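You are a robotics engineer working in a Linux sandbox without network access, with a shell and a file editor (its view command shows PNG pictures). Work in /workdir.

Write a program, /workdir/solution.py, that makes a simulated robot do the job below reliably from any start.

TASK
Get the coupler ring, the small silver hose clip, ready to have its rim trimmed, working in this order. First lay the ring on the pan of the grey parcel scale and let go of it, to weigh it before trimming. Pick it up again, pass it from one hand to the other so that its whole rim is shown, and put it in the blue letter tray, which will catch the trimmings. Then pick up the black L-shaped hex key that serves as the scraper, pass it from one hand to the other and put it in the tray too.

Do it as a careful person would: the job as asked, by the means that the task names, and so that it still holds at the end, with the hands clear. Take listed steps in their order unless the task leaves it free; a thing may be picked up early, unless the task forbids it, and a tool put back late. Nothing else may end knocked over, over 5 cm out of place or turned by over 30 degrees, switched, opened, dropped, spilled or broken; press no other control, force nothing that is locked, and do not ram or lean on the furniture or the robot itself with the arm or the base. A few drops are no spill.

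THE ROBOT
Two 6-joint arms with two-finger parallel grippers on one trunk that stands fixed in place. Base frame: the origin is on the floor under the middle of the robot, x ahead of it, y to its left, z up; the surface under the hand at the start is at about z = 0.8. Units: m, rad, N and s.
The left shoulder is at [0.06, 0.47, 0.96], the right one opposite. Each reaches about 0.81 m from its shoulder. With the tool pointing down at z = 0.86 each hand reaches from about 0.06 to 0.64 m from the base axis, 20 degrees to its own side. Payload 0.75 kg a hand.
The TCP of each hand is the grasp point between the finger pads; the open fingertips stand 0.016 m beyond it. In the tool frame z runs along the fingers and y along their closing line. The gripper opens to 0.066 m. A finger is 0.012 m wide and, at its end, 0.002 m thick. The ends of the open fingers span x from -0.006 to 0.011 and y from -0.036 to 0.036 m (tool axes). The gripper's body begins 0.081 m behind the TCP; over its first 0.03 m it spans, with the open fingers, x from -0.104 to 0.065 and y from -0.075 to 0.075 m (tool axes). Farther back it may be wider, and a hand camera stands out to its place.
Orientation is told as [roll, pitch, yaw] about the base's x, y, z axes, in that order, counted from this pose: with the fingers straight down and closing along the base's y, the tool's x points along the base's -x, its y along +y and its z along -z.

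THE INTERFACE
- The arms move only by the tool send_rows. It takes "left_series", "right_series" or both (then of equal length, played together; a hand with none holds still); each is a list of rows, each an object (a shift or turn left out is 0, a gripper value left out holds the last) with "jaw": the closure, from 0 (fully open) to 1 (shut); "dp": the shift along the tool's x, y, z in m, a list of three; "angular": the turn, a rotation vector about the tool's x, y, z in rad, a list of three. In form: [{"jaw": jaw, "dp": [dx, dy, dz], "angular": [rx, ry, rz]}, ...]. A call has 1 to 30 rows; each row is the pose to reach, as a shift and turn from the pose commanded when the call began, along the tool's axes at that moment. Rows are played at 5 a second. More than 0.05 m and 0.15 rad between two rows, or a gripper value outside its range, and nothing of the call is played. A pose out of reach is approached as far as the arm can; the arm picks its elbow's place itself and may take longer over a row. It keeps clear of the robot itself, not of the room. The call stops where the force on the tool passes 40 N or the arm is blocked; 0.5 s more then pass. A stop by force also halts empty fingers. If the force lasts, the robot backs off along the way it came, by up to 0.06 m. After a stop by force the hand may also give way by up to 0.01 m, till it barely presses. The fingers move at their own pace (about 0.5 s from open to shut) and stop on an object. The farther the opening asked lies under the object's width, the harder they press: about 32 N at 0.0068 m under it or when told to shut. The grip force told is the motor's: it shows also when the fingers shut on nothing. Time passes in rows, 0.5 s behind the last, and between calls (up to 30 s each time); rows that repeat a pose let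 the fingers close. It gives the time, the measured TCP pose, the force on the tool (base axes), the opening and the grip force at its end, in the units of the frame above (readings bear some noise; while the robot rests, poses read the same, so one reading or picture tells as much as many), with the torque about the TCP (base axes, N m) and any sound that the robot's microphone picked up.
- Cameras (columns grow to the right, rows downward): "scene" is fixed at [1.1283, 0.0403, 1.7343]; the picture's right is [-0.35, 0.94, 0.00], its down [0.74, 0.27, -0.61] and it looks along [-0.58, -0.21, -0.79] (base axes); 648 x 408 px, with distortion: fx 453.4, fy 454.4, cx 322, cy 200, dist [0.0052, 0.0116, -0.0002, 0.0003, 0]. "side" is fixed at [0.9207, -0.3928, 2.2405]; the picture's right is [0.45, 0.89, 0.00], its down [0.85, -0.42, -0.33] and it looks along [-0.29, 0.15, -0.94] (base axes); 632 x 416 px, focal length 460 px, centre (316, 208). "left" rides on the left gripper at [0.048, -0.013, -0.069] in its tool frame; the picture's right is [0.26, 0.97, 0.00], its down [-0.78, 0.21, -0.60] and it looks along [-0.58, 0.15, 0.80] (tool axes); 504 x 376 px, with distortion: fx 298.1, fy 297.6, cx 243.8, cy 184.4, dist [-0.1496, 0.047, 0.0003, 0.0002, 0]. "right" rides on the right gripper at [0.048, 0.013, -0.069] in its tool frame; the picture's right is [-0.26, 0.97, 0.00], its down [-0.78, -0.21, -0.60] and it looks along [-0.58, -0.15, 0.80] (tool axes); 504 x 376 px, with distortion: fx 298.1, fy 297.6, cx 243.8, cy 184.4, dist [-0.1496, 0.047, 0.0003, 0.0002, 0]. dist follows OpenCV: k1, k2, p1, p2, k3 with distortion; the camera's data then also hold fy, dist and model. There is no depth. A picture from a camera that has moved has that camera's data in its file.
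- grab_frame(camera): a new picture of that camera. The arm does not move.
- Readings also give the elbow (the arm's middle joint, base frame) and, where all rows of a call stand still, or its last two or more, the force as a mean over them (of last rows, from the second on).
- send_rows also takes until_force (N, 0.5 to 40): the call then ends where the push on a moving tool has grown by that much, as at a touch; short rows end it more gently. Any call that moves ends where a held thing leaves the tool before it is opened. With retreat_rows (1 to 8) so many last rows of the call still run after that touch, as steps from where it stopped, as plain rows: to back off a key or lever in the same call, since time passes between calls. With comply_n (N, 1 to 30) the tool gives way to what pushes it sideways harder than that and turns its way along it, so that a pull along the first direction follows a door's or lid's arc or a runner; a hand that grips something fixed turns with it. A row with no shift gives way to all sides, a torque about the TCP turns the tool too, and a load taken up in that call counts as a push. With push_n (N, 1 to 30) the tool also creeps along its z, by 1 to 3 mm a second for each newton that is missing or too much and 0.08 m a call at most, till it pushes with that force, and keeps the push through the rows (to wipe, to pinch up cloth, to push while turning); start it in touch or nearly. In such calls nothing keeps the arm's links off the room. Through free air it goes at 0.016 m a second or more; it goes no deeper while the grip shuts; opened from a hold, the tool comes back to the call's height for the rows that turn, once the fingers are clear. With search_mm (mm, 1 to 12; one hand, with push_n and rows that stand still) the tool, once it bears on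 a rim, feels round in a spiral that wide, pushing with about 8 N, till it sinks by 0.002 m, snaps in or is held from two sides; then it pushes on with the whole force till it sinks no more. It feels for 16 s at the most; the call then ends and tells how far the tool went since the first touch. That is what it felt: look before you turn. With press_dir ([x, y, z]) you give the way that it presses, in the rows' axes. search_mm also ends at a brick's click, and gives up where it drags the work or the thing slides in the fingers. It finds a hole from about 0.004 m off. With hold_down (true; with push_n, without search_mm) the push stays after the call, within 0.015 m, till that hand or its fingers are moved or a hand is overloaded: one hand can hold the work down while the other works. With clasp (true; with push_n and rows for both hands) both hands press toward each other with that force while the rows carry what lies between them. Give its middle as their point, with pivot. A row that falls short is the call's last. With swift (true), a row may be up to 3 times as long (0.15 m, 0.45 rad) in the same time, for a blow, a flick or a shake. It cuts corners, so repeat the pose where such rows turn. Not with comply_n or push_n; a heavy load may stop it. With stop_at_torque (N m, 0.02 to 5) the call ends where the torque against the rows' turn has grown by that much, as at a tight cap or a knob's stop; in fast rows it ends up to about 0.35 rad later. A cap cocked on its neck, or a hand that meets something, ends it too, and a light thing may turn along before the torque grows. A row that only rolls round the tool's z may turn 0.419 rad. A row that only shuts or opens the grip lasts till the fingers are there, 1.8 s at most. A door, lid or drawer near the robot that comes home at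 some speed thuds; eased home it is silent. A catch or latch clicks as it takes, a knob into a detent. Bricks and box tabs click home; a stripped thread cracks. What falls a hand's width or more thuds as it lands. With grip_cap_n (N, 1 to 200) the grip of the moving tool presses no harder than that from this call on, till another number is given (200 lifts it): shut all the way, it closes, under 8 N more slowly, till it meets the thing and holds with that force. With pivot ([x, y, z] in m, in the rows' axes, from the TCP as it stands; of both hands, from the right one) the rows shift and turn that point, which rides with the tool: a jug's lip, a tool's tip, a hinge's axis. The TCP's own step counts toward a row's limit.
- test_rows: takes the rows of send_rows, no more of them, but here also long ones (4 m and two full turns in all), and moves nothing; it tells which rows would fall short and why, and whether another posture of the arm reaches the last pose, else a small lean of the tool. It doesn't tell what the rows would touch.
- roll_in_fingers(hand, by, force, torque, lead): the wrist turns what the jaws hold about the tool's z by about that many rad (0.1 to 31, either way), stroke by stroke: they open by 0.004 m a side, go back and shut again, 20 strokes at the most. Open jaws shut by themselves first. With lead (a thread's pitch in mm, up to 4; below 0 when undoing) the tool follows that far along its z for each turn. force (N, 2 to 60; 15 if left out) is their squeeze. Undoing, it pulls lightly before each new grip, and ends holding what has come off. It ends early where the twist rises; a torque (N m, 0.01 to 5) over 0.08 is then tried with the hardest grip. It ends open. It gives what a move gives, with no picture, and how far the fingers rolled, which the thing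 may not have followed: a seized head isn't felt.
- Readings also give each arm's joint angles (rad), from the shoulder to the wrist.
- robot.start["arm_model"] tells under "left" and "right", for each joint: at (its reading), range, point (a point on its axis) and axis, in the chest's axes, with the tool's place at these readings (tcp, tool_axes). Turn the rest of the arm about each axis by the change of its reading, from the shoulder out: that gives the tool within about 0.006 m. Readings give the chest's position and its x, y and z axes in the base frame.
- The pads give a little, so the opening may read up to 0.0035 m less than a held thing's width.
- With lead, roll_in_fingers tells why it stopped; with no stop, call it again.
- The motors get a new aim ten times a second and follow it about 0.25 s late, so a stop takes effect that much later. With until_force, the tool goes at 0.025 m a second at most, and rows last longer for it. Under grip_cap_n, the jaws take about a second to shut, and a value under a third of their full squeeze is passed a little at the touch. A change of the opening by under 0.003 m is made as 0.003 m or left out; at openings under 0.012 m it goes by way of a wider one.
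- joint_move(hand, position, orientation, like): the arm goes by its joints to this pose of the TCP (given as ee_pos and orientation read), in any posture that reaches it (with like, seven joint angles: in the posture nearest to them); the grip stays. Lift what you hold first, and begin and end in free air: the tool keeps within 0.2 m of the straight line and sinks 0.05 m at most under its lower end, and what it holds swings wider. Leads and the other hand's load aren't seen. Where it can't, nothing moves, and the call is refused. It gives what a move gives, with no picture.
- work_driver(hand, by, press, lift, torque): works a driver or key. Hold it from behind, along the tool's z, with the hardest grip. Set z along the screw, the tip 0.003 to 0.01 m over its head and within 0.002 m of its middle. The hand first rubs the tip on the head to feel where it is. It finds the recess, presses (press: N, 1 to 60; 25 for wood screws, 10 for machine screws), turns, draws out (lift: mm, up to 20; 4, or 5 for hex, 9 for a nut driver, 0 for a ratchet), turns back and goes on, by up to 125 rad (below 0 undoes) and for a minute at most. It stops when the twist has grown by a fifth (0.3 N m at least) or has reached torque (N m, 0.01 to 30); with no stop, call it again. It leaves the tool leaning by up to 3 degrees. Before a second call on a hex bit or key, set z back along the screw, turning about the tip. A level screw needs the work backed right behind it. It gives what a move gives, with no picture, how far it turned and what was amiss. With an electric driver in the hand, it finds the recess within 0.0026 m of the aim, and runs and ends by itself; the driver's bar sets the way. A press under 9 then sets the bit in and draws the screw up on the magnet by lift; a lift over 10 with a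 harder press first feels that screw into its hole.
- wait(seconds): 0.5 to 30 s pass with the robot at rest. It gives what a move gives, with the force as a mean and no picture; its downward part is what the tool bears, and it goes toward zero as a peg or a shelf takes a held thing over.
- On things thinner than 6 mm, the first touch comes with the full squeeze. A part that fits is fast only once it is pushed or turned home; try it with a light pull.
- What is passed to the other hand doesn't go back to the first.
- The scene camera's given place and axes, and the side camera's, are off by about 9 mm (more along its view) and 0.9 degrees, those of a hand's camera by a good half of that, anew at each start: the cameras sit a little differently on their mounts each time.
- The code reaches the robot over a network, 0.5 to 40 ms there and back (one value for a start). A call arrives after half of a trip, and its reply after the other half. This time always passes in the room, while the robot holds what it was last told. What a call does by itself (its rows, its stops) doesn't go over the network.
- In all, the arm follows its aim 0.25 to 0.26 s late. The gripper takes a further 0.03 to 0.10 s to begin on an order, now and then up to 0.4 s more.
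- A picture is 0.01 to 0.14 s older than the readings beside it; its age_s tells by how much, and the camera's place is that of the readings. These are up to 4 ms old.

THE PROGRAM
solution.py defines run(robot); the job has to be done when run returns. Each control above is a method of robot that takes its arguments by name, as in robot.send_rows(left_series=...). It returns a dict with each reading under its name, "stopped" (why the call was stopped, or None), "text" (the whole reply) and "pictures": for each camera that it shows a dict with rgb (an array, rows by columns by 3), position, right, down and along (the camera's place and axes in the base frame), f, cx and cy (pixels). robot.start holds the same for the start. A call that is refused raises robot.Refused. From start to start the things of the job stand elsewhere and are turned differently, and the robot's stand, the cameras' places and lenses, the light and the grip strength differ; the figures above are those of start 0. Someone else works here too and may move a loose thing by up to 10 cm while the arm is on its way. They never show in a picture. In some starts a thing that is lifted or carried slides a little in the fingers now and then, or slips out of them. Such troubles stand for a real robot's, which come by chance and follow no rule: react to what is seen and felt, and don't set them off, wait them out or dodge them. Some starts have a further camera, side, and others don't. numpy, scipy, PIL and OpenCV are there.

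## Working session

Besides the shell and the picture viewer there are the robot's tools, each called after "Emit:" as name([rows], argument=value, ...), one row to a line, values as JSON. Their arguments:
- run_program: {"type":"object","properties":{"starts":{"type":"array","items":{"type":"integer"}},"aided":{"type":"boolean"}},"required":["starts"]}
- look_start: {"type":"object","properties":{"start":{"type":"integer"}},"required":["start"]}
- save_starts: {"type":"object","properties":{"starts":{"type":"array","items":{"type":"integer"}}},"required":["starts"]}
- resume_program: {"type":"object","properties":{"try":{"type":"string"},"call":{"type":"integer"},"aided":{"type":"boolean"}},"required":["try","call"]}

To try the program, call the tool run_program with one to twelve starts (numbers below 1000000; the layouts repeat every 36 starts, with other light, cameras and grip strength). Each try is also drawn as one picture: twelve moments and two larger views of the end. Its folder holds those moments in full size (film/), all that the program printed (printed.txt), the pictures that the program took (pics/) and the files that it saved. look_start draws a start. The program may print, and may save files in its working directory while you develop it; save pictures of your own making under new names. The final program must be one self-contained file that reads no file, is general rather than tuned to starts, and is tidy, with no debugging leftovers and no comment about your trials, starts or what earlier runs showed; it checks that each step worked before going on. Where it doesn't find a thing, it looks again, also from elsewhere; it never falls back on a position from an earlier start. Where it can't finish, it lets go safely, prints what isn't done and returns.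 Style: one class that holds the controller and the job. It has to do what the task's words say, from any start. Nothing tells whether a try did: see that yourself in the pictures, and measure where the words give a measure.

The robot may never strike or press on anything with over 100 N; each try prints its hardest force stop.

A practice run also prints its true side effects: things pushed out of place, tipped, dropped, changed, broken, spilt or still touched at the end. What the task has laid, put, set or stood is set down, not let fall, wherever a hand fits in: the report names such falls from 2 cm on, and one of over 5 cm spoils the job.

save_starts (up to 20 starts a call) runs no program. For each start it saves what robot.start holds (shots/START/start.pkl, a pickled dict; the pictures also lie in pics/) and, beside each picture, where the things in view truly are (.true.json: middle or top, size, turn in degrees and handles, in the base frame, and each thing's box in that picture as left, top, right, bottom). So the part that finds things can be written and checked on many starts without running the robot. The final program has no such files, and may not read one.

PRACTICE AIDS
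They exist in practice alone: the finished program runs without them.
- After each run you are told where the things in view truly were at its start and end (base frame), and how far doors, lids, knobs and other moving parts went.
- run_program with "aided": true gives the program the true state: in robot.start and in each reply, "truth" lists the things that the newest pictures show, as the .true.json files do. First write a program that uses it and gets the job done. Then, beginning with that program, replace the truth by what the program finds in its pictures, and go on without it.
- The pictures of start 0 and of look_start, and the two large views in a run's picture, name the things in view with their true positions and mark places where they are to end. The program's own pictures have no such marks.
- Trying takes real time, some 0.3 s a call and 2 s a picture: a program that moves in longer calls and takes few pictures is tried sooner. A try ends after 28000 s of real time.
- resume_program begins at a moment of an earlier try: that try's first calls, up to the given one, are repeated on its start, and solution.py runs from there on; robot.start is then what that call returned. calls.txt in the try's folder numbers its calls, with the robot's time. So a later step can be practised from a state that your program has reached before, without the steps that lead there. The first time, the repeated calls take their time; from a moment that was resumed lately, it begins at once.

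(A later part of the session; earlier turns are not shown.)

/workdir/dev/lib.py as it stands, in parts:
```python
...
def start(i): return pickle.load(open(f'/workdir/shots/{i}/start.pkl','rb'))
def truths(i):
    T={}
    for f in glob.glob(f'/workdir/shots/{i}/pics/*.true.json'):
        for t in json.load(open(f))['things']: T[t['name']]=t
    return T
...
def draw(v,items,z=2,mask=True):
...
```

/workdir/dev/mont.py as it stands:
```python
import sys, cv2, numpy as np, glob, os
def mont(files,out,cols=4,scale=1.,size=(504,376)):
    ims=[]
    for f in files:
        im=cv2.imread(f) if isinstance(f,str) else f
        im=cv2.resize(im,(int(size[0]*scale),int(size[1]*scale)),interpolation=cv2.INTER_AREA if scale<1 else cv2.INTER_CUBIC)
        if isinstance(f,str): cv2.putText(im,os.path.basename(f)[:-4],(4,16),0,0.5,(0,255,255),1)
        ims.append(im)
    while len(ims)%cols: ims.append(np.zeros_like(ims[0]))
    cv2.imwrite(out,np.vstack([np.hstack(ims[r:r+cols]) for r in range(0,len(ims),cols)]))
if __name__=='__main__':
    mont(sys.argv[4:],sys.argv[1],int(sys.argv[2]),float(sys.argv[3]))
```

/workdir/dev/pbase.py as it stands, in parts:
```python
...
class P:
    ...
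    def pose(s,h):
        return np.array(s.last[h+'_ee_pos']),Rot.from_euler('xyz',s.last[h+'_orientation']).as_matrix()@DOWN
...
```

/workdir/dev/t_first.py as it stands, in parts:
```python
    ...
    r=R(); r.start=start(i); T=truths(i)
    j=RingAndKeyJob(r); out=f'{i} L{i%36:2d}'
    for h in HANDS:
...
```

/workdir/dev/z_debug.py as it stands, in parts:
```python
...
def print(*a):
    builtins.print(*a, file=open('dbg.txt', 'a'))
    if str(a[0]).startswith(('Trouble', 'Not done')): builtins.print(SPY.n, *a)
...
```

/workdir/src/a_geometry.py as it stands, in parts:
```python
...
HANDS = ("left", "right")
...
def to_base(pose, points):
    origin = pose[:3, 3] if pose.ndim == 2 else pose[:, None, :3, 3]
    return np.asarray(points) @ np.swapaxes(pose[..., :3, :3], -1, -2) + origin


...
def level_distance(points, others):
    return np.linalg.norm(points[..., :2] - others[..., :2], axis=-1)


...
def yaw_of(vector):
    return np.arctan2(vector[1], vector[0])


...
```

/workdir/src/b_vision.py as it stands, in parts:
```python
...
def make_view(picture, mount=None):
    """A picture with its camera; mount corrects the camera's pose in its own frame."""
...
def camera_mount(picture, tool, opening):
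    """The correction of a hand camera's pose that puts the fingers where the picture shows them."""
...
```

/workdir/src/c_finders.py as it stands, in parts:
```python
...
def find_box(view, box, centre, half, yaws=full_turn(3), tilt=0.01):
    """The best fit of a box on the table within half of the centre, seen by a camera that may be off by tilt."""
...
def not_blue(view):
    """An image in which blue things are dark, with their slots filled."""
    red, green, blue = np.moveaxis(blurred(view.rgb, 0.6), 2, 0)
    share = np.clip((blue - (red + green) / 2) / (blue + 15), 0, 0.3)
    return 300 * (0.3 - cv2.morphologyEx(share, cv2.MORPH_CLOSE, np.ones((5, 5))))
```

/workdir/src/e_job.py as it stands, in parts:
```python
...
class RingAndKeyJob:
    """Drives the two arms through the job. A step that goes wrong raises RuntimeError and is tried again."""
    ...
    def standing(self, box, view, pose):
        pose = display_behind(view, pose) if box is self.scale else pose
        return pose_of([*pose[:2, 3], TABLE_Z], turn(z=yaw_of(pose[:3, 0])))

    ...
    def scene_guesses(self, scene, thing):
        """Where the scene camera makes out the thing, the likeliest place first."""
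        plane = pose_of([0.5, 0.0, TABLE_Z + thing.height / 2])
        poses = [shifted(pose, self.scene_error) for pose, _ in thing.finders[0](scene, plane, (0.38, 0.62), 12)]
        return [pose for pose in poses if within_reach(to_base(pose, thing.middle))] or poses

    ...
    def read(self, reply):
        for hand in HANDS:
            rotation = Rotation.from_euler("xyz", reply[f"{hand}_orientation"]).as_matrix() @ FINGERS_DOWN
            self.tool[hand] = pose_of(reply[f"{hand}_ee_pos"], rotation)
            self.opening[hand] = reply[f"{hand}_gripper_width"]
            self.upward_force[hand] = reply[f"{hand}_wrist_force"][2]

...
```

View /workdir/v/a.png

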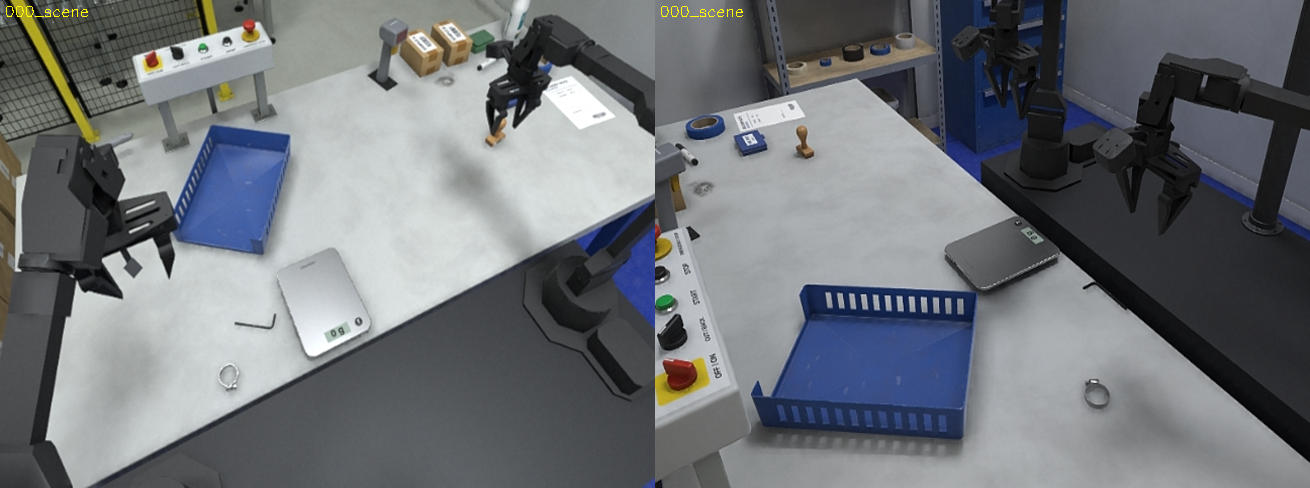

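```bash
cd /workdir && sed -i "s/    j=RingAndKeyJob(r); out/    T.setdefault('parcel scale',dict(centre=np.array(T['parcel scale pan']['top'])-[.018,0,0],yaw=T['parcel scale pan']['yaw']))\n    j=RingAndKeyJob(r); out/" dev/t_first.py && (python3 dev/t_first.py 230 245 > /tmp/f1.txt & python3 dev/t_first.py 245 260 > /tmp/f2.txt; wait); cat /tmp/f1.txt /tmp/f2.txt
```

```text
230 L14 l0.92 r0.95 | scale s0.76 e  6 y   91 | tray s0.93 e 12 y   91 | ring rank 0/10 | key rank 0/2
231 L15 l0.94 r0.95 | scale s0.85 e  2 y   93 | tray s0.76 e 10 y   90 | ring rank 0/11 | key rank 0/12
232 L16 l0.95 r0.90 | scale s0.59 e  7 y   92 | tray s0.85 e 14 y   91 | ring rank 0/12 | key rank 0/12
233 L17 l0.90 r0.93 | scale s0.67 e 27 y   91 | tray s0.93 e 31 y   90 | ring rank 0/10 | key rank 0/12
234 L18 l0.94 r0.92 | scale s0.87 e  5 y   89 | tray s0.89 e 14 y   90 | ring rank 0/11 | key rank 0/12
235 L19 l0.91 r0.91 | scale s0.80 e 30 y   90 | tray s0.74 e 16 y   91 | ring rank 0/12 | key rank 0/12
236 L20 l0.91 r0.91 | scale s0.77 e 16 y   90 | tray s0.80 e  3 y   90 | ring rank 0/9 | key rank 0/7
237 L21 l0.95 r0.92 | scale s0.70 e 19 y   89 | tray s0.85 e 21 y   90 | ring rank 0/10 | key rank 0/12
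238 L22 l0.88 r0.92 | scale s0.74 e  5 y   89 | tray s0.91 e  7 y   89 | ring rank 0/11 | key rank 0/6
239 L23 l0.94 r0.63 | scale s0.74 e 37 y   87 | tray s0.92 e 33 y   90 | ring rank 0/11 | key rank 0/12
240 L24 l0.94 r0.92 | scale s0.80 e 10 y   89 | tray s0.88 e  7 y   90 | ring rank 0/9 | key rank 0/10
241 L25 l0.92 r0.92 | scale s0.79 e 27 y   89 | tray s0.89 e 35 y   90 | ring rank 0/11 | key rank 0/12
242 L26 l0.93 r0.94 | scale s0.81 e 25 y   90 | tray s0.92 e 11 y   90 | ring rank 0/9 | key rank 0/10
243 L27 l0.93 r0.94 | scale s0.78 e 47 y   90 | tray s0.90 e 38 y   90 | ring rank 0/12 | key rank 0/12
244 L28 l0.94 r0.94 | scale s0.72 e 14 y   90 | tray s0.85 e 11 y   91 | ring rank 0/9 | key rank 0/9
245 L29 l0.91 r0.92 | scale s0.75 e 19 y   89 | tray s0.72 e 20 y   87 | ring rank 0/8 | key rank 0/7
246 L30 l0.94 r0.41 | scale s0.74 e 13 y   88 | tray s0.79 e 15 y   90 | ring rank 0/8 | key rank 0/9
247 L31 l0.94 r0.91 | scale s0.69 e 30 y   91 | tray s0.89 e 14 y   90 | ring rank 0/11 | key rank 0/12
248 L32 l0.93 r0.93 | scale s0.69 e 10 y   91 | tray s0.81 e 21 y  -89 | ring rank 1/7 | key rank 0/4
249 L33 l0.94 r0.94 | scale s0.85 e 18 y   90 | tray s0.93 e 24 y   90 | ring rank 0/9 | key rank 0/8
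250 L34 l0.91 r0.93 | scale s0.75 e 10 y   92 | tray s0.88 e 21 y   90 | ring rank 0/11 | key rank 0/9
251 L35 l0.95 r0.93 | scale s0.75 e  7 y   89 | tray s0.82 e 11 y   90 | ring rank 0/12 | key rank 0/4
252 L 0 l0.95 r0.93 | scale s0.69 e 17 y   90 | tray s0.52 e 40 y   -0 | ring rank 0/12 | key rank 0/12
253 L 1 l0.93 r0.90 | scale s0.81 e 14 y   90 | tray s0.84 e 15 y   90 | ring rank 0/11 | key rank 0/11
254 L 2 l0.92 r0.91 | scale s0.82 e 17 y   90 | tray s0.80 e 14 y   90 | ring rank 0/12 | key rank 0/12
255 L 3 l0.94 r0.90 | scale s0.85 e 15 y   91 | tray s0.76 e 52 y    0 | ring rank 0/12 | key rank 0/12
256 L 4 l0.94 r0.94 | scale s0.82 e  6 y   90 | tray s0.53 e  4 y   88 | ring rank 0/11 | key rank 0/12
257 L 5 l0.95 r0.91 | scale s0.71 e 57 y   86 | tray s0.54 e 41 y   87 | ring rank 0/12 | key rank 0/12
258 L 6 l0.93 r0.93 | scale s0.81 e 21 y   89 | tray s0.67 e 16 y   89 | ring rank 0/7 | key rank 0/12
259 L 7 l0.93 r0.94 | scale s0.77 e 30 y   90 | tray s0.52 e 16 y   89 | ring rank 0/8 | key rank 0/9
```

```bash
cd /workdir && cat > dev/t_boxes.py <<'EOF'
exec(open('/workdir/dev/lib.py').read())
class R:
    Refused=KeyError
fs=[]
for i in map(int,sys.argv[1:]):
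    r=R(); r.start=start(i); j=RingAndKeyJob(r)
    scene=make_view(r.start['pictures']['scene']); items=[]
    for box,c,half,name in ((j.scale,[.42,0],(.2,.5),'parcel scale'),(j.tray,[.65,0],(.25,.45),'rack letter tray')):
        fit=find_box(scene,box,c,half); fit=find_box(scene,box,fit.pose[:2,3],(.1,.1))
        items.append((fit.pose,box.outline,(0,0,255)))
    f=f'/tmp/b_{i}.png'; cv2.imwrite(f,draw(scene,items,1)); fs.append(f)
os.system('python3 dev/mont.py v/a.png 3 1 '+' '.join(fs))
EOF
python3 dev/t_boxes.py 248 252 255 257 218 259; python3 dev/mont.py v/b.png 2 1 shots/239/pics/000_right.png shots/246/pics/000_right.png
```

```text
(no output)
```

View /workdir/v/a.png

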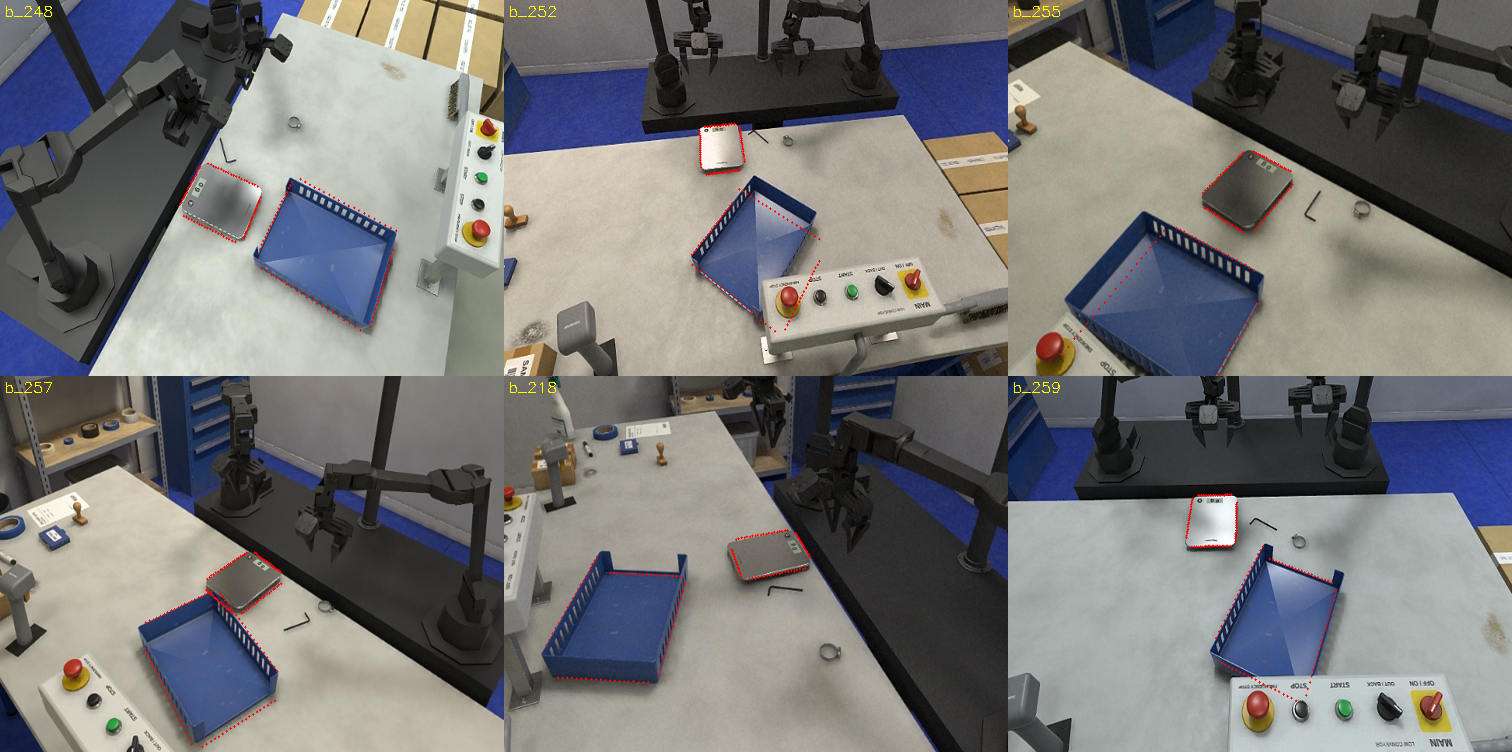

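View /workdir/v/b.png

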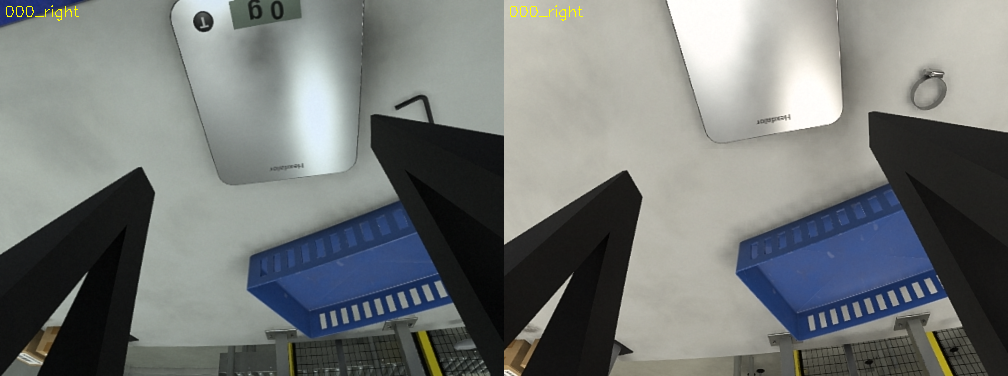

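Emit:
save_starts(starts=[260,261,262,263,264,265,266,267,268,269,270,271,272,273,274,275,276,277,278,279])

```text
shots/260: start.pkl, pics/000_scene.true.json, pics/000_right.true.json, pics/000_left.true.json, pics/000_side.true.json
shots/261: start.pkl, pics/000_scene.true.json, pics/000_right.true.json, pics/000_left.true.json, pics/000_side.true.json
shots/262: start.pkl, pics/000_scene.true.json, pics/000_right.true.json, pics/000_left.true.json, pics/000_side.true.json
shots/263: start.pkl, pics/000_scene.true.json, pics/000_right.true.json, pics/000_left.true.json, pics/000_side.true.json
shots/264: start.pkl, pics/000_scene.true.json, pics/000_right.true.json, pics/000_left.true.json, pics/000_side.true.json
shots/265: start.pkl, pics/000_scene.true.json, pics/000_right.true.json, pics/000_left.true.json, pics/000_side.true.json
shots/266: start.pkl, pics/000_scene.true.json, pics/000_right.true.json, pics/000_left.true.json, pics/000_side.true.json
shots/267: start.pkl, pics/000_scene.true.json, pics/000_right.true.json, pics/000_left.true.json, pics/000_side.true.json
shots/268: start.pkl, pics/000_scene.true.json, pics/000_right.true.json, pics/000_left.true.json, pics/000_side.true.json
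shots/269: start.pkl, pics/000_scene.true.json, pics/000_right.true.json, pics/000_left.true.json, pics/000_side.true.json
shots/270: start.pkl, pics/000_scene.true.json, pics/000_right.true.json, pics/000_left.true.json, pics/000_side.true.json
shots/271: start.pkl, pics/000_scene.true.json, pics/000_right.true.json, pics/000_left.true.json, pics/000_side.true.json
shots/272: start.pkl, pics/000_scene.true.json, pics/000_right.true.json, pics/000_left.true.json, pics/000_side.true.json
shots/273: start.pkl, pics/000_scene.true.json, pics/000_right.true.json, pics/000_left.true.json, pics/000_side.true.json
shots/274: start.pkl, pics/000_scene.true.json, pics/000_right.true.json, pics/000_left.true.json, pics/000_side.true.json
shots/275: start.pkl, pics/000_scene.true.json, pics/000_right.true.json, pics/000_left.true.json, pics/000_side.true.json
shots/276: start.pkl, pics/000_scene.true.json, pics/000_right.true.json, pics/000_left.true.json, pics/000_side.true.json
shots/277: start.pkl, pics/000_scene.true.json, pics/000_right.true.json, pics/000_left.true.json, pics/000_side.true.json
shots/278: start.pkl, pics/000_scene.true.json, pics/000_right.true.json, pics/000_left.true.json, pics/000_side.true.json
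shots/279: start.pkl, pics/000_scene.true.json, pics/000_right.true.json, pics/000_left.true.json, pics/000_side.true.json
```

Emit:
save_starts(starts=[280,281,282,283,284,285,286,287,288,289,290,291,292,293,294,295,296,297,298,299])

```text
shots/280: start.pkl, pics/000_scene.true.json, pics/000_right.true.json, pics/000_left.true.json, pics/000_side.true.json
shots/281: start.pkl, pics/000_scene.true.json, pics/000_right.true.json, pics/000_left.true.json, pics/000_side.true.json
shots/282: start.pkl, pics/000_scene.true.json, pics/000_right.true.json, pics/000_left.true.json, pics/000_side.true.json
shots/283: start.pkl, pics/000_scene.true.json, pics/000_right.true.json, pics/000_left.true.json, pics/000_side.true.json
shots/284: start.pkl, pics/000_scene.true.json, pics/000_right.true.json, pics/000_left.true.json, pics/000_side.true.json
shots/285: start.pkl, pics/000_scene.true.json, pics/000_right.true.json, pics/000_left.true.json, pics/000_side.true.json
shots/286: start.pkl, pics/000_scene.true.json, pics/000_right.true.json, pics/000_left.true.json, pics/000_side.true.json
shots/287: start.pkl, pics/000_scene.true.json, pics/000_right.true.json, pics/000_left.true.json, pics/000_side.true.json
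shots/288: start.pkl, pics/000_scene.true.json, pics/000_right.true.json, pics/000_left.true.json, pics/000_side.true.json
shots/289: start.pkl, pics/000_scene.true.json, pics/000_right.true.json, pics/000_left.true.json, pics/000_side.true.json
shots/290: start.pkl, pics/000_scene.true.json, pics/000_right.true.json, pics/000_left.true.json, pics/000_side.true.json
shots/291: start.pkl, pics/000_scene.true.json, pics/000_right.true.json, pics/000_left.true.json, pics/000_side.true.json
shots/292: start.pkl, pics/000_scene.true.json, pics/000_right.true.json, pics/000_left.true.json, pics/000_side.true.json
shots/293: start.pkl, pics/000_scene.true.json, pics/000_right.true.json, pics/000_left.true.json, pics/000_side.true.json
shots/294: start.pkl, pics/000_scene.true.json, pics/000_right.true.json, pics/000_left.true.json, pics/000_side.true.json
shots/295: start.pkl, pics/000_scene.true.json, pics/000_right.true.json, pics/000_left.true.json, pics/000_side.true.json
shots/296: start.pkl, pics/000_scene.true.json, pics/000_right.true.json, pics/000_left.true.json, pics/000_side.true.json
shots/297: start.pkl, pics/000_scene.true.json, pics/000_right.true.json, pics/000_left.true.json, pics/000_side.true.json
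shots/298: start.pkl, pics/000_scene.true.json, pics/000_right.true.json, pics/000_left.true.json, pics/000_side.true.json
shots/299: start.pkl, pics/000_scene.true.json, pics/000_right.true.json, pics/000_left.true.json, pics/000_side.true.json
```

Emit:
save_starts(starts=[300,301,302,303,304,305,306,307,308,309,310,311,312,313,314,315,316,317,318,319])

```text
shots/300: start.pkl, pics/000_scene.true.json, pics/000_right.true.json, pics/000_left.true.json, pics/000_side.true.json
shots/301: start.pkl, pics/000_scene.true.json, pics/000_right.true.json, pics/000_left.true.json, pics/000_side.true.json
shots/302: start.pkl, pics/000_scene.true.json, pics/000_right.true.json, pics/000_left.true.json, pics/000_side.true.json
shots/303: start.pkl, pics/000_scene.true.json, pics/000_right.true.json, pics/000_left.true.json, pics/000_side.true.json
shots/304: start.pkl, pics/000_scene.true.json, pics/000_right.true.json, pics/000_left.true.json, pics/000_side.true.json
shots/305: start.pkl, pics/000_scene.true.json, pics/000_right.true.json, pics/000_left.true.json, pics/000_side.true.json
shots/306: start.pkl, pics/000_scene.true.json, pics/000_right.true.json, pics/000_left.true.json, pics/000_side.true.json
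shots/307: start.pkl, pics/000_scene.true.json, pics/000_right.true.json, pics/000_left.true.json, pics/000_side.true.json
shots/308: start.pkl, pics/000_scene.true.json, pics/000_right.true.json, pics/000_left.true.json, pics/000_side.true.json
shots/309: start.pkl, pics/000_scene.true.json, pics/000_right.true.json, pics/000_left.true.json, pics/000_side.true.json
shots/310: start.pkl, pics/000_scene.true.json, pics/000_right.true.json, pics/000_left.true.json, pics/000_side.true.json
shots/311: start.pkl, pics/000_scene.true.json, pics/000_right.true.json, pics/000_left.true.json, pics/000_side.true.json
shots/312: start.pkl, pics/000_scene.true.json, pics/000_right.true.json, pics/000_left.true.json, pics/000_side.true.json
shots/313: start.pkl, pics/000_scene.true.json, pics/000_right.true.json, pics/000_left.true.json, pics/000_side.true.json
shots/314: start.pkl, pics/000_scene.true.json, pics/000_right.true.json, pics/000_left.true.json, pics/000_side.true.json
shots/315: start.pkl, pics/000_scene.true.json, pics/000_right.true.json, pics/000_left.true.json, pics/000_side.true.json
shots/316: start.pkl, pics/000_scene.true.json, pics/000_right.true.json, pics/000_left.true.json, pics/000_side.true.json
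shots/317: start.pkl, pics/000_scene.true.json, pics/000_right.true.json, pics/000_left.true.json, pics/000_side.true.json
shots/318: start.pkl, pics/000_scene.true.json, pics/000_right.true.json, pics/000_left.true.json, pics/000_side.true.json
shots/319: start.pkl, pics/000_scene.true.json, pics/000_right.true.json, pics/000_left.true.json, pics/000_side.true.json
```

Emit:
save_starts(starts=[320,321,322,323,324,325,326,327,328,329,330,331,332,333,334,335,336,337,338,339])

```text
shots/320: start.pkl, pics/000_scene.true.json, pics/000_right.true.json, pics/000_left.true.json, pics/000_side.true.json
shots/321: start.pkl, pics/000_scene.true.json, pics/000_right.true.json, pics/000_left.true.json, pics/000_side.true.json
shots/322: start.pkl, pics/000_scene.true.json, pics/000_right.true.json, pics/000_left.true.json, pics/000_side.true.json
shots/323: start.pkl, pics/000_scene.true.json, pics/000_right.true.json, pics/000_left.true.json, pics/000_side.true.json
shots/324: start.pkl, pics/000_scene.true.json, pics/000_right.true.json, pics/000_left.true.json, pics/000_side.true.json
shots/325: start.pkl, pics/000_scene.true.json, pics/000_right.true.json, pics/000_left.true.json, pics/000_side.true.json
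shots/326: start.pkl, pics/000_scene.true.json, pics/000_right.true.json, pics/000_left.true.json, pics/000_side.true.json
shots/327: start.pkl, pics/000_scene.true.json, pics/000_right.true.json, pics/000_left.true.json, pics/000_side.true.json
shots/328: start.pkl, pics/000_scene.true.json, pics/000_right.true.json, pics/000_left.true.json, pics/000_side.true.json
shots/329: start.pkl, pics/000_scene.true.json, pics/000_right.true.json, pics/000_left.true.json, pics/000_side.true.json
shots/330: start.pkl, pics/000_scene.true.json, pics/000_right.true.json, pics/000_left.true.json, pics/000_side.true.json
shots/331: start.pkl, pics/000_scene.true.json, pics/000_right.true.json, pics/000_left.true.json, pics/000_side.true.json
shots/332: start.pkl, pics/000_scene.true.json, pics/000_right.true.json, pics/000_left.true.json, pics/000_side.true.json
shots/333: start.pkl, pics/000_scene.true.json, pics/000_right.true.json, pics/000_left.true.json, pics/000_side.true.json
shots/334: start.pkl, pics/000_scene.true.json, pics/000_right.true.json, pics/000_left.true.json, pics/000_side.true.json
shots/335: start.pkl, pics/000_scene.true.json, pics/000_right.true.json, pics/000_left.true.json, pics/000_side.true.json
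shots/336: start.pkl, pics/000_scene.true.json, pics/000_right.true.json, pics/000_left.true.json, pics/000_side.true.json
shots/337: start.pkl, pics/000_scene.true.json, pics/000_right.true.json, pics/000_left.true.json, pics/000_side.true.json
shots/338: start.pkl, pics/000_scene.true.json, pics/000_right.true.json, pics/000_left.true.json, pics/000_side.true.json
shots/339: start.pkl, pics/000_scene.true.json, pics/000_right.true.json, pics/000_left.true.json, pics/000_side.true.json
```

Emit:
save_starts(starts=[340,341,342,343,344,345,346,347,348,349,350,351,352,353,354,355,356,357,358,359])

```text
shots/340: start.pkl, pics/000_scene.true.json, pics/000_right.true.json, pics/000_left.true.json, pics/000_side.true.json
shots/341: start.pkl, pics/000_scene.true.json, pics/000_right.true.json, pics/000_left.true.json, pics/000_side.true.json
shots/342: start.pkl, pics/000_scene.true.json, pics/000_right.true.json, pics/000_left.true.json, pics/000_side.true.json
shots/343: start.pkl, pics/000_scene.true.json, pics/000_right.true.json, pics/000_left.true.json, pics/000_side.true.json
shots/344: start.pkl, pics/000_scene.true.json, pics/000_right.true.json, pics/000_left.true.json, pics/000_side.true.json
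shots/345: start.pkl, pics/000_scene.true.json, pics/000_right.true.json, pics/000_left.true.json, pics/000_side.true.json
shots/346: start.pkl, pics/000_scene.true.json, pics/000_right.true.json, pics/000_left.true.json, pics/000_side.true.json
shots/347: start.pkl, pics/000_scene.true.json, pics/000_right.true.json, pics/000_left.true.json, pics/000_side.true.json
shots/348: start.pkl, pics/000_scene.true.json, pics/000_right.true.json, pics/000_left.true.json, pics/000_side.true.json
shots/349: start.pkl, pics/000_scene.true.json, pics/000_right.true.json, pics/000_left.true.json, pics/000_side.true.json
shots/350: start.pkl, pics/000_scene.true.json, pics/000_right.true.json, pics/000_left.true.json, pics/000_side.true.json
shots/351: start.pkl, pics/000_scene.true.json, pics/000_right.true.json, pics/000_left.true.json, pics/000_side.true.json
shots/352: start.pkl, pics/000_scene.true.json, pics/000_right.true.json, pics/000_left.true.json, pics/000_side.true.json
shots/353: start.pkl, pics/000_scene.true.json, pics/000_right.true.json, pics/000_left.true.json, pics/000_side.true.json
shots/354: start.pkl, pics/000_scene.true.json, pics/000_right.true.json, pics/000_left.true.json, pics/000_side.true.json
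shots/355: start.pkl, pics/000_scene.true.json, pics/000_right.true.json, pics/000_left.true.json, pics/000_side.true.json
shots/356: start.pkl, pics/000_scene.true.json, pics/000_right.true.json, pics/000_left.true.json, pics/000_side.true.json
shots/357: start.pkl, pics/000_scene.true.json, pics/000_right.true.json, pics/000_left.true.json, pics/000_side.true.json
shots/358: start.pkl, pics/000_scene.true.json, pics/000_right.true.json, pics/000_left.true.json, pics/000_side.true.json
shots/359: start.pkl, pics/000_scene.true.json, pics/000_right.true.json, pics/000_left.true.json, pics/000_side.true.json
```

```bash
cd /workdir && cat > dev/t_first.py <<'EOF'
"""first sight on saved starts; prints only what stands out"""
exec(open('/workdir/dev/lib.py').read())
cv2.setNumThreads(1)
from multiprocessing import Pool
class R:
    Refused=KeyError
def wrap(a): return (a+180)%360-180
what=sys.argv[1]
def one(i):
    r=R(); r.start=start(i); T=truths(i)
    T.setdefault('parcel scale',dict(centre=np.array(T['parcel scale pan']['top'])-[.018,0,0],yaw=T['parcel scale pan']['yaw']))
    j=RingAndKeyJob(r); out=f'{i} L{i%36:2d}'; bad=False; stats={}
    if 'm' in what:
      for h in HANDS:
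        p=r.start['pictures'][h]; tool=make_view(p).pose@np.linalg.inv(j.camera_on_tool[h])
        s=camera_mount(p,tool,j.opening[h]).support; out+=f' {h[0]}{s:.2f}'; bad|=s<.85; stats[h]=s
    scene=make_view(r.start['pictures']['scene'])
    if 'b' in what:
      for box,c,half,name in ((j.scale,[.42,0],(.2,.5),'parcel scale'),(j.tray,[.65,0],(.25,.45),'rack letter tray')):
        fit=find_box(scene,box,c,half); fit=find_box(scene,box,fit.pose[:2,3],(.1,.1))
        box.pose=j.standing(box,scene,fit.pose); t=T[name]; tp=np.array(t.get('centre',t.get('top')))
        e=1000*level_distance(box.pose[:3,3],tp); y=wrap(np.degrees(yaw_of(box.pose[:3,0]))-t["yaw"]-90)
        out+=f' | {box.name} s{fit.support:.2f} e{e:3.0f} y{y:5.0f}'; bad|=fit.support<.55 or e>45 or abs(y)>4
        stats[box.name+' s'],stats[box.name+' e'],stats[box.name+' y']=fit.support,e,abs(y)
      j.scene_error=(np.array(T['parcel scale']['centre'])-j.scale.pose[:3,3])*[1,1,0]
    if 't' in what:
      for th,name in ((j.ring,'hose clip'),(j.key,'hex key')):
        g=j.scene_guesses(scene,th)
        if name not in T: out+=f' | {th.name} not in view'; bad=True; continue
        d=[level_distance(to_base(p,th.middle),np.array(T[name]['centre'])) for p in g]
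        k=[n for n,x in enumerate(d) if x<0.05]
        out+=f' | {th.name} rank {k[0] if k else None}/{len(g)}'; bad|=k[:1]!=[0]
    return out,bad,stats
ids=[int(a) for a in sys.argv[2:]] or sorted(map(int,os.listdir('shots')))
with Pool(2) as p: res=p.map(one,ids,1)
for out,bad,_ in res:
    if bad or len(ids)<20: print(out)
for k in res[0][2]: print(k,np.percentile([s[k] for _,_,s in res],[0,5,50,95,100]))
EOF
export OMP_NUM_THREADS=1 OPENBLAS_NUM_THREADS=1; time python3 dev/t_first.py mbt $(seq 260 359)
```

```text
262 L10 l0.92 r0.94 | scale s0.73 e 20 y   -0 | tray s0.69 e 13 y    0 | ring rank 0/7 | key rank None/10
276 L24 l0.91 r0.92 | scale s0.75 e 18 y   -1 | tray s0.60 e 56 y  177 | ring rank 0/7 | key rank 0/12
281 L29 l0.93 r0.91 | scale s0.74 e 10 y   -0 | tray s0.65 e 74 y -180 | ring rank 0/6 | key rank 0/6
283 L31 l0.95 r0.94 | scale s0.71 e 20 y   -2 | tray s0.48 e 17 y   -1 | ring rank 0/6 | key rank 0/12
294 L 6 l0.91 r0.91 | scale s0.78 e  9 y   -1 | tray s0.50 e  8 y   -1 | ring rank 0/7 | key rank 0/12
298 L10 l0.93 r0.92 | scale s0.77 e  2 y   -0 | tray s0.65 e  4 y    0 | ring rank 0/6 | key rank None/12
306 L18 l0.93 r0.94 | scale s0.76 e 59 y   -0 | tray s0.76 e 38 y   -0 | ring rank 0/12 | key rank 0/12
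312 L24 l0.94 r0.93 | scale s0.75 e 20 y   -1 | tray s0.91 e  7 y   -0 | ring rank 1/12 | key rank 0/12
318 L30 l0.93 r0.93 | scale s0.85 e 25 y    0 | tray s0.74 e 77 y  -90 | ring rank 0/12 | key rank 0/11
327 L 3 l0.91 r0.94 | scale s0.69 e  8 y   -0 | tray s0.89 e 14 y    0 | ring rank 6/12 | key rank 0/12
334 L10 l0.93 r0.91 | scale s0.86 e 25 y   -1 | tray s0.64 e 24 y   -0 | ring rank 1/11 | key rank None/12
337 L13 l0.94 r0.92 | scale s0.81 e 58 y   -1 | tray s0.52 e 34 y   -1 | ring rank 0/6 | key rank 0/11
353 L29 l0.74 r0.93 | scale s0.71 e 23 y   -1 | tray s0.66 e 41 y  179 | ring rank 0/9 | key rank 0/5
356 L32 l0.93 r0.93 | scale s0.80 e 26 y    1 | tray s0.57 e 28 y -179 | ring rank 0/12 | key rank 0/11
left [0.7372 0.9013 0.9276 0.9493 0.9593]
right [0.8953 0.9108 0.9334 0.9502 0.9545]
scale s [0.5653 0.6088 0.7608 0.8539 0.8769]
scale e [ 1.8104  4.7187 17.5256 39.6977 59.0774]
scale y [0.0061 0.0635 0.5587 1.8725 3.3282]
tray s [0.4815 0.625  0.8666 0.9263 0.9335]
tray e [ 2.8428  4.9761 14.6783 37.7787 76.978 ]
tray y [  0.0134   0.0786   0.4753   6.6768 179.9542]
real	3m21.818s
user	6m27.895s
sys	0m5.962s
```

```bash
cd /workdir && python3 dev/t_boxes.py 276 281 283 294 318 337 353 356 203; python3 - <<'EOF'
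exec(open('/workdir/dev/lib.py').read())
fs=[]
for i in (276,281,283,294,318,337,353,356,252,255,257,248):
    v=make_view(start(i)['pictures']['scene']); im=not_blue(v)
    f=f'/tmp/n_{i}.png'; cv2.imwrite(f,np.uint8(np.clip(im*2.8,0,255))); fs.append(f)
os.system('python3 dev/mont.py v/b.png 4 0.75 '+' '.join(fs))
EOF
```

```text
(no output)
```

View /workdir/v/a.png

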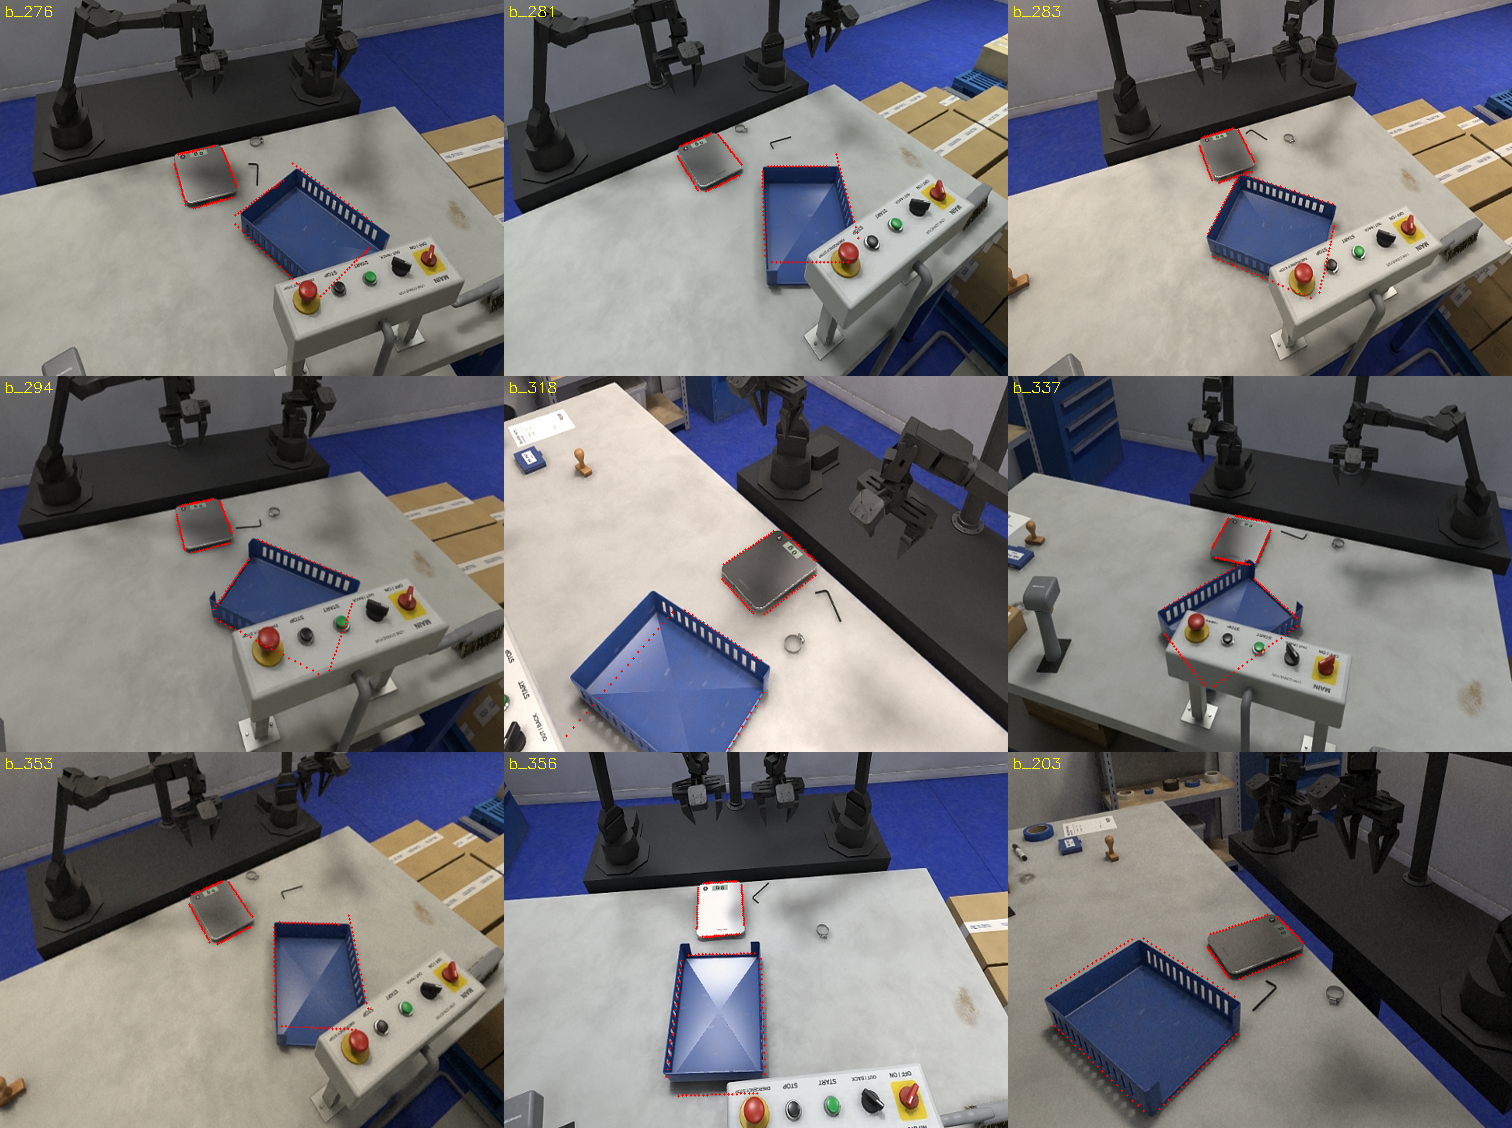

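View /workdir/v/b.png

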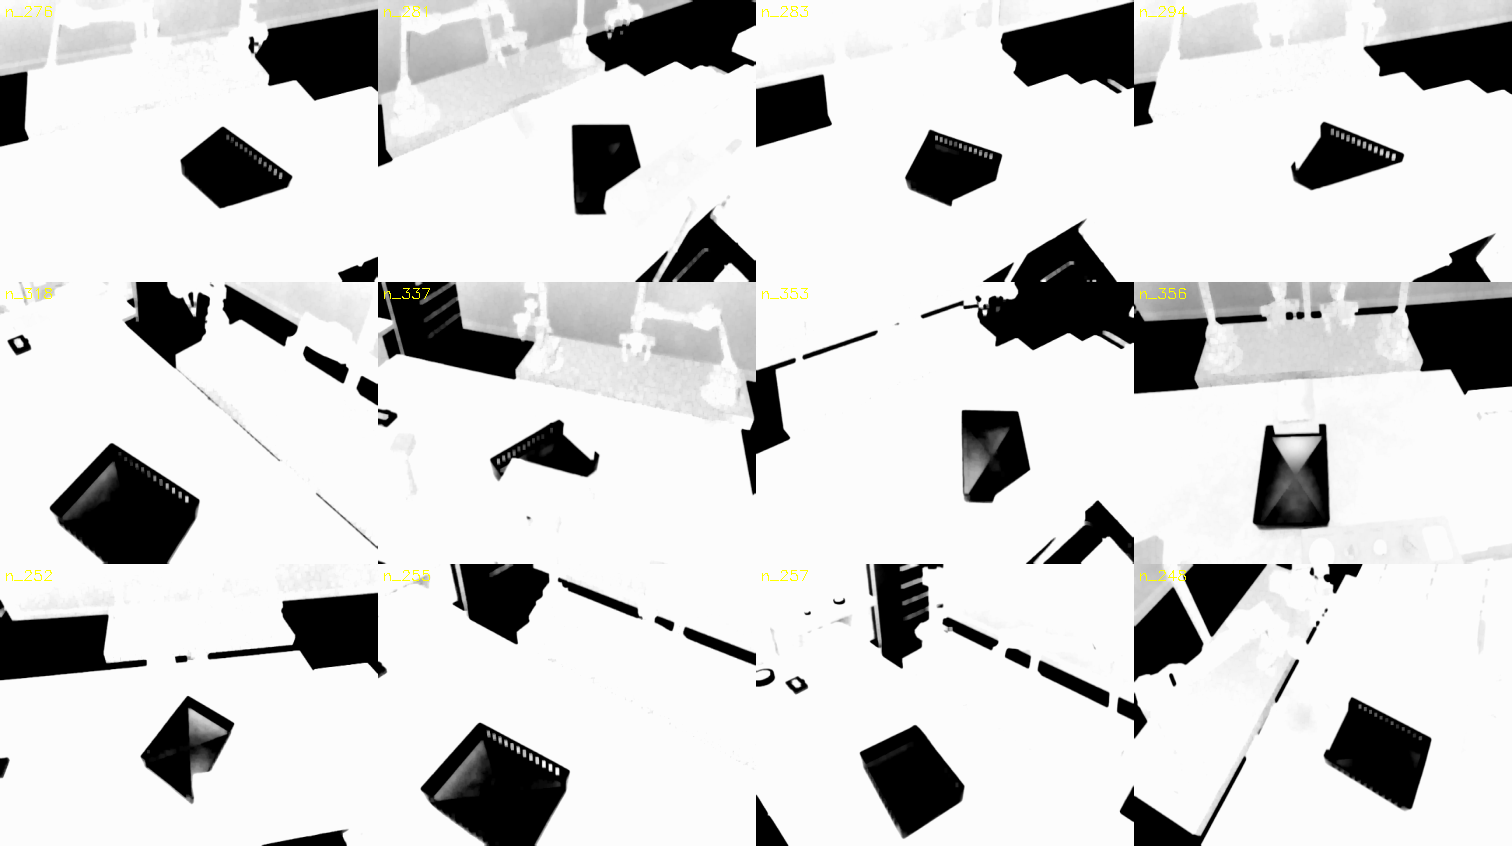

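```bash
cd /workdir && cat dev/z_debug.py; ls runs | tail -50 | tr '\n' ' '; cat dev/t_around.py | head -30
```

```text
# ======== dev only ========
import pickle, time, os
np.set_printoptions(precision=4, suppress=True, linewidth=200)
LOG = []; VIEWS = []
import builtins
def print(*a):
    builtins.print(*a, file=open('dbg.txt', 'a'))
    if str(a[0]).startswith(('Trouble', 'Not done')): builtins.print(SPY.n, *a)
class Spy:
    def __init__(s, r): s.r = r; s.start = r.start; s.Refused = r.Refused; s.n = 0; s.truth = r.start.get('truth'); s.clock = 0
    def __getattr__(s, name):
        def f(**kw):
            r = getattr(s.r, name)(**kw); s.n += 1
            s.truth = r.get('truth', s.truth); s.clock = r.get('clock', s.clock)
            t = r['text']
            if r.get('stopped') or (name != 'grab_frame' and not t.startswith('clock')) or 'heard' in t:
                print('   !! call', s.n, name, r.get('stopped'), '|', t[:t.find('clock:')][:250].replace('\n', ' '), [l for l in t.split('\n') if 'heard' in l])
            LOG.append((s.n, name, kw, {k: v for k, v in r.items() if k not in ('pictures', 'text')}))
            return r
        return f
def _draw(v, pose, ol, text):
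    im = np.ascontiguousarray(np.uint8(v.rgb[..., ::-1])); im[v.free == 0] = im[v.free == 0] // 2 + np.uint8([30, 0, 30])
    for p in outline_pixels(v, pose, ol)[1]:
        if np.abs(p).max() < 3000: cv2.circle(im, tuple(np.int32(np.round(p))), 1, (0, 255, 0), -1)
    cv2.line(im, *[tuple(np.int32(np.clip(q, -3000, 3000))) for q in project(v, to_base(pose, [[0, 0, 0], [.012, 0, 0]]))], (0, 0, 255), 1)
    cv2.putText(im, text, (4, 368), 0, .55, (0, 255, 255), 2); cv2.imwrite('ov_%03d.jpg' % SPY.n, im)
def _rec(kind, view, what, fit, **kw):
    VIEWS.append(dict(cam=dict(focal=view.focal, centre=view.centre, dist=view.dist), n=SPY.n, kind=kind, what=what.name, pose=view.pose, rgb=np.uint8(view.rgb), free=view.free > 0, fit=fit.pose, support=fit.support, tool=dict(JOB.tool), truth=SPY.truth, **kw))
_refit, _find_box = refit, find_box
def refit(view, thing, guesses, slack, tilts, image=None):
    import sys
    fit = _refit(view, thing, guesses, slack, tilts, image); expected = guesses[0]
    d = (to_base(fit.pose, thing.pivot) - to_base(expected, thing.pivot)) * 1e3
    P = housing_turn(view, fit.pose, .02) if thing.name == 'ring' else fit.pose
    print('  [%d] %s %s sup %.2f shown %.2f moved %s rot %s hturn %.0f' % (SPY.n, sys._getframe(1).f_code.co_name, thing.name, fit.support, fit.shown, d.round(1), np.degrees(rotation_vector(expected[:3, :3].T @ fit.pose[:3, :3])).round(0), np.degrees(yaw_of(expected[:3, :3].T @ P[:3, 0]))))
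    _draw(view, P, thing.outline, '%d %.2f' % (SPY.n, fit.support)); _rec('refit', view, thing, fit, expected=expected, guesses=guesses, slack=slack, tilts=tilts)
    return fit
def find_box(view, box, *a):
    fit = _find_box(view, box, *a)
    print('  [%d] box %s sup %.2f shown %.2f at %s tilt %.1f' % (SPY.n, box.name, fit.support, fit.shown, fit.pose[:3, 3].round(3), np.degrees(np.arccos(fit.pose[2, 2]))))
    _draw(view, fit.pose, box.outline, '%d %.2f' % (SPY.n, fit.support)); _rec('box', view, box, fit, args=a)
    return fit
def _wrap(name, after=None):
    f = getattr(RingAndKeyJob, name)
    def g(self, *a, **k):
        if not after: print('[%d] t%.0f %s %s' % (SPY.n, SPY.clock, name, ' '.join(getattr(x, 'name', x) for x in a if isinstance(x, str) or hasattr(x, 'name'))))
        r = f(self, *a, **k)
        if after: after(self, r, *a)
        return r
    setattr(RingAndKeyJob, name, g)
for _n in ('pick_up', 'hand_over', 'put', 'set_aside', 'find', 'survey', 'recover', 'tip_over'): _wrap(_n)
def _sight(self, fit, view, thing, spot):
    print('  [%d] sight %s q %.2f sup %.2f shown %.2f at %s off %s' % (SPY.n, thing.name, fit.quality, fit.support, fit.shown, to_base(fit.pose, thing.middle).round(3), ((to_base(fit.pose, thing.middle) - spot) * 1e3).round(0)))
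    _draw(view, fit.pose, thing.outline, '%d q%.2f' % (SPY.n, fit.quality)); _rec('sight', view, thing, fit, spot=spot)
_wrap('sight', _sight)
def _touch(self, r, hand, goal, *a):
    print('  [%d] touched, off goal mm %s tilt %.0f' % (SPY.n, ((self.tool[hand] - goal)[:3, 3] * 1e3).round(1), np.degrees(np.arccos(min(1, -goal[2, 2])))))
_wrap('touch_down', _touch)
_wrap('grasp', lambda self, r, hand, thing, ih: print('  [%d] grasp w %.4f in hand %s' % (SPY.n, self.opening[hand], (ih[:3, 3] * 1e3).round(1))))
_wrap('survey', lambda self, r, hand, box: print('    box now', box.pose[:2, 3].round(3)))
def _pp(self, plan, hand, thing, *a):
    if self.held[hand] is thing: print('  place cost %.1f tilt %.0f at %s' % (plan.cost, np.degrees(plan.tilt), plan.pose[:3, 3].round(3)))
_wrap('plan_place', _pp)
_mv = RingAndKeyJob.move
def _move(self, hand, goal, tol):
    n = SPY.n; _mv(self, hand, goal, tol); e = distance(self.tool[hand], pulled_in(hand, goal))
    if e > tol: print('    (move took %d calls, left %.1f mm of %.1f)' % (SPY.n - n, e * 1e3, tol * 1e3))
RingAndKeyJob.move = _move
def run(robot):
    global SPY, JOB
    SPY = Spy(robot); JOB = RingAndKeyJob(SPY); t = time.process_time()
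    try: JOB.run()
    finally:
        print('calls', SPY.n, 'cpu', round(time.process_time() - t), 'lag', {h: (JOB.lag[h] * 1e3).round(0).tolist() for h in HANDS})
        pickle.dump(LOG, open('log.pkl', 'wb')); pickle.dump(VIEWS, open('views.pkl', 'wb'))
014_start0 014_start12 014_start13 014_start14 014_start15 014_start17 015_start13 015_start16 015_start18 015_start19 015_start20 015_start21 015_start22 015_start23 015_start24 015_start25 016_start26 016_start27 016_start28 016_start29 016_start30 016_start31 016_start32 016_start33 016_start34 016_start35 017_start37 017_start38 017_start39 017_start43 017_start44 017_start45 017_start49 017_start50 017_start56 017_start59 017_start60 017_start61 018_start101 018_start43 018_start49 018_start59 018_start60 018_start79 018_start85 018_start86 018_start92 018_start95 018_start96 018_start97 from lib import *
ring,key,scale,tray=describe_things()
for run in sorted(glob.glob('runs/'+sys.argv[1])):
    run=run.split('/')[1]; T=truths(int(run.split('start')[1])%36)
    t=T['parcel scale']; S=pose_of(t['centre'][:2]+[.8],turn(z=np.radians(t['yaw']+90)))
    t=T['rack letter tray']; Tr=pose_of(t['top'][:2]+[.8],turn(z=np.radians(t['yaw']+90)))
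    for d in views(run):
        if not(d['kind']=='sight' and d['support']>.5 or d['kind']=='refit' and abs(d['slack']-.044)<1e-6): continue
        th=key if d['what']=='key' else ring; v=view_of(d,run); m=to_base(d['fit'],th.middle)
        tt={t['name']:t for t in d['truth'] or []}
        for box,P in ((scale,S),(tray,Tr)):
            b=beyond(P,box.size[:2]/2,to_base(d['fit'],th.body)).min()
            if b<.06:
                f=find_box(v,box,P[:2,3],(.085,.085),yaw_of(P[:3,0])+span(.12,.04),.04)
                place=m-P[:3,:3]@to_local(f.pose,m); tr=tt.get('hex key' if th is key else 'hose clip')
                rel=(place-m)[:2]-(P[:2,3]-tr['centre'][:2]) if tr else np.full(2,np.nan)
                print(run[4:],d['n'],d['kind'],th.name,box.name,'b %.3f sup %.2f shown %.2f'%(b,f.support,f.shown),'OK' if f.support>.55 and f.shown>.3 else '--',(rel*1e3).round(0))
```

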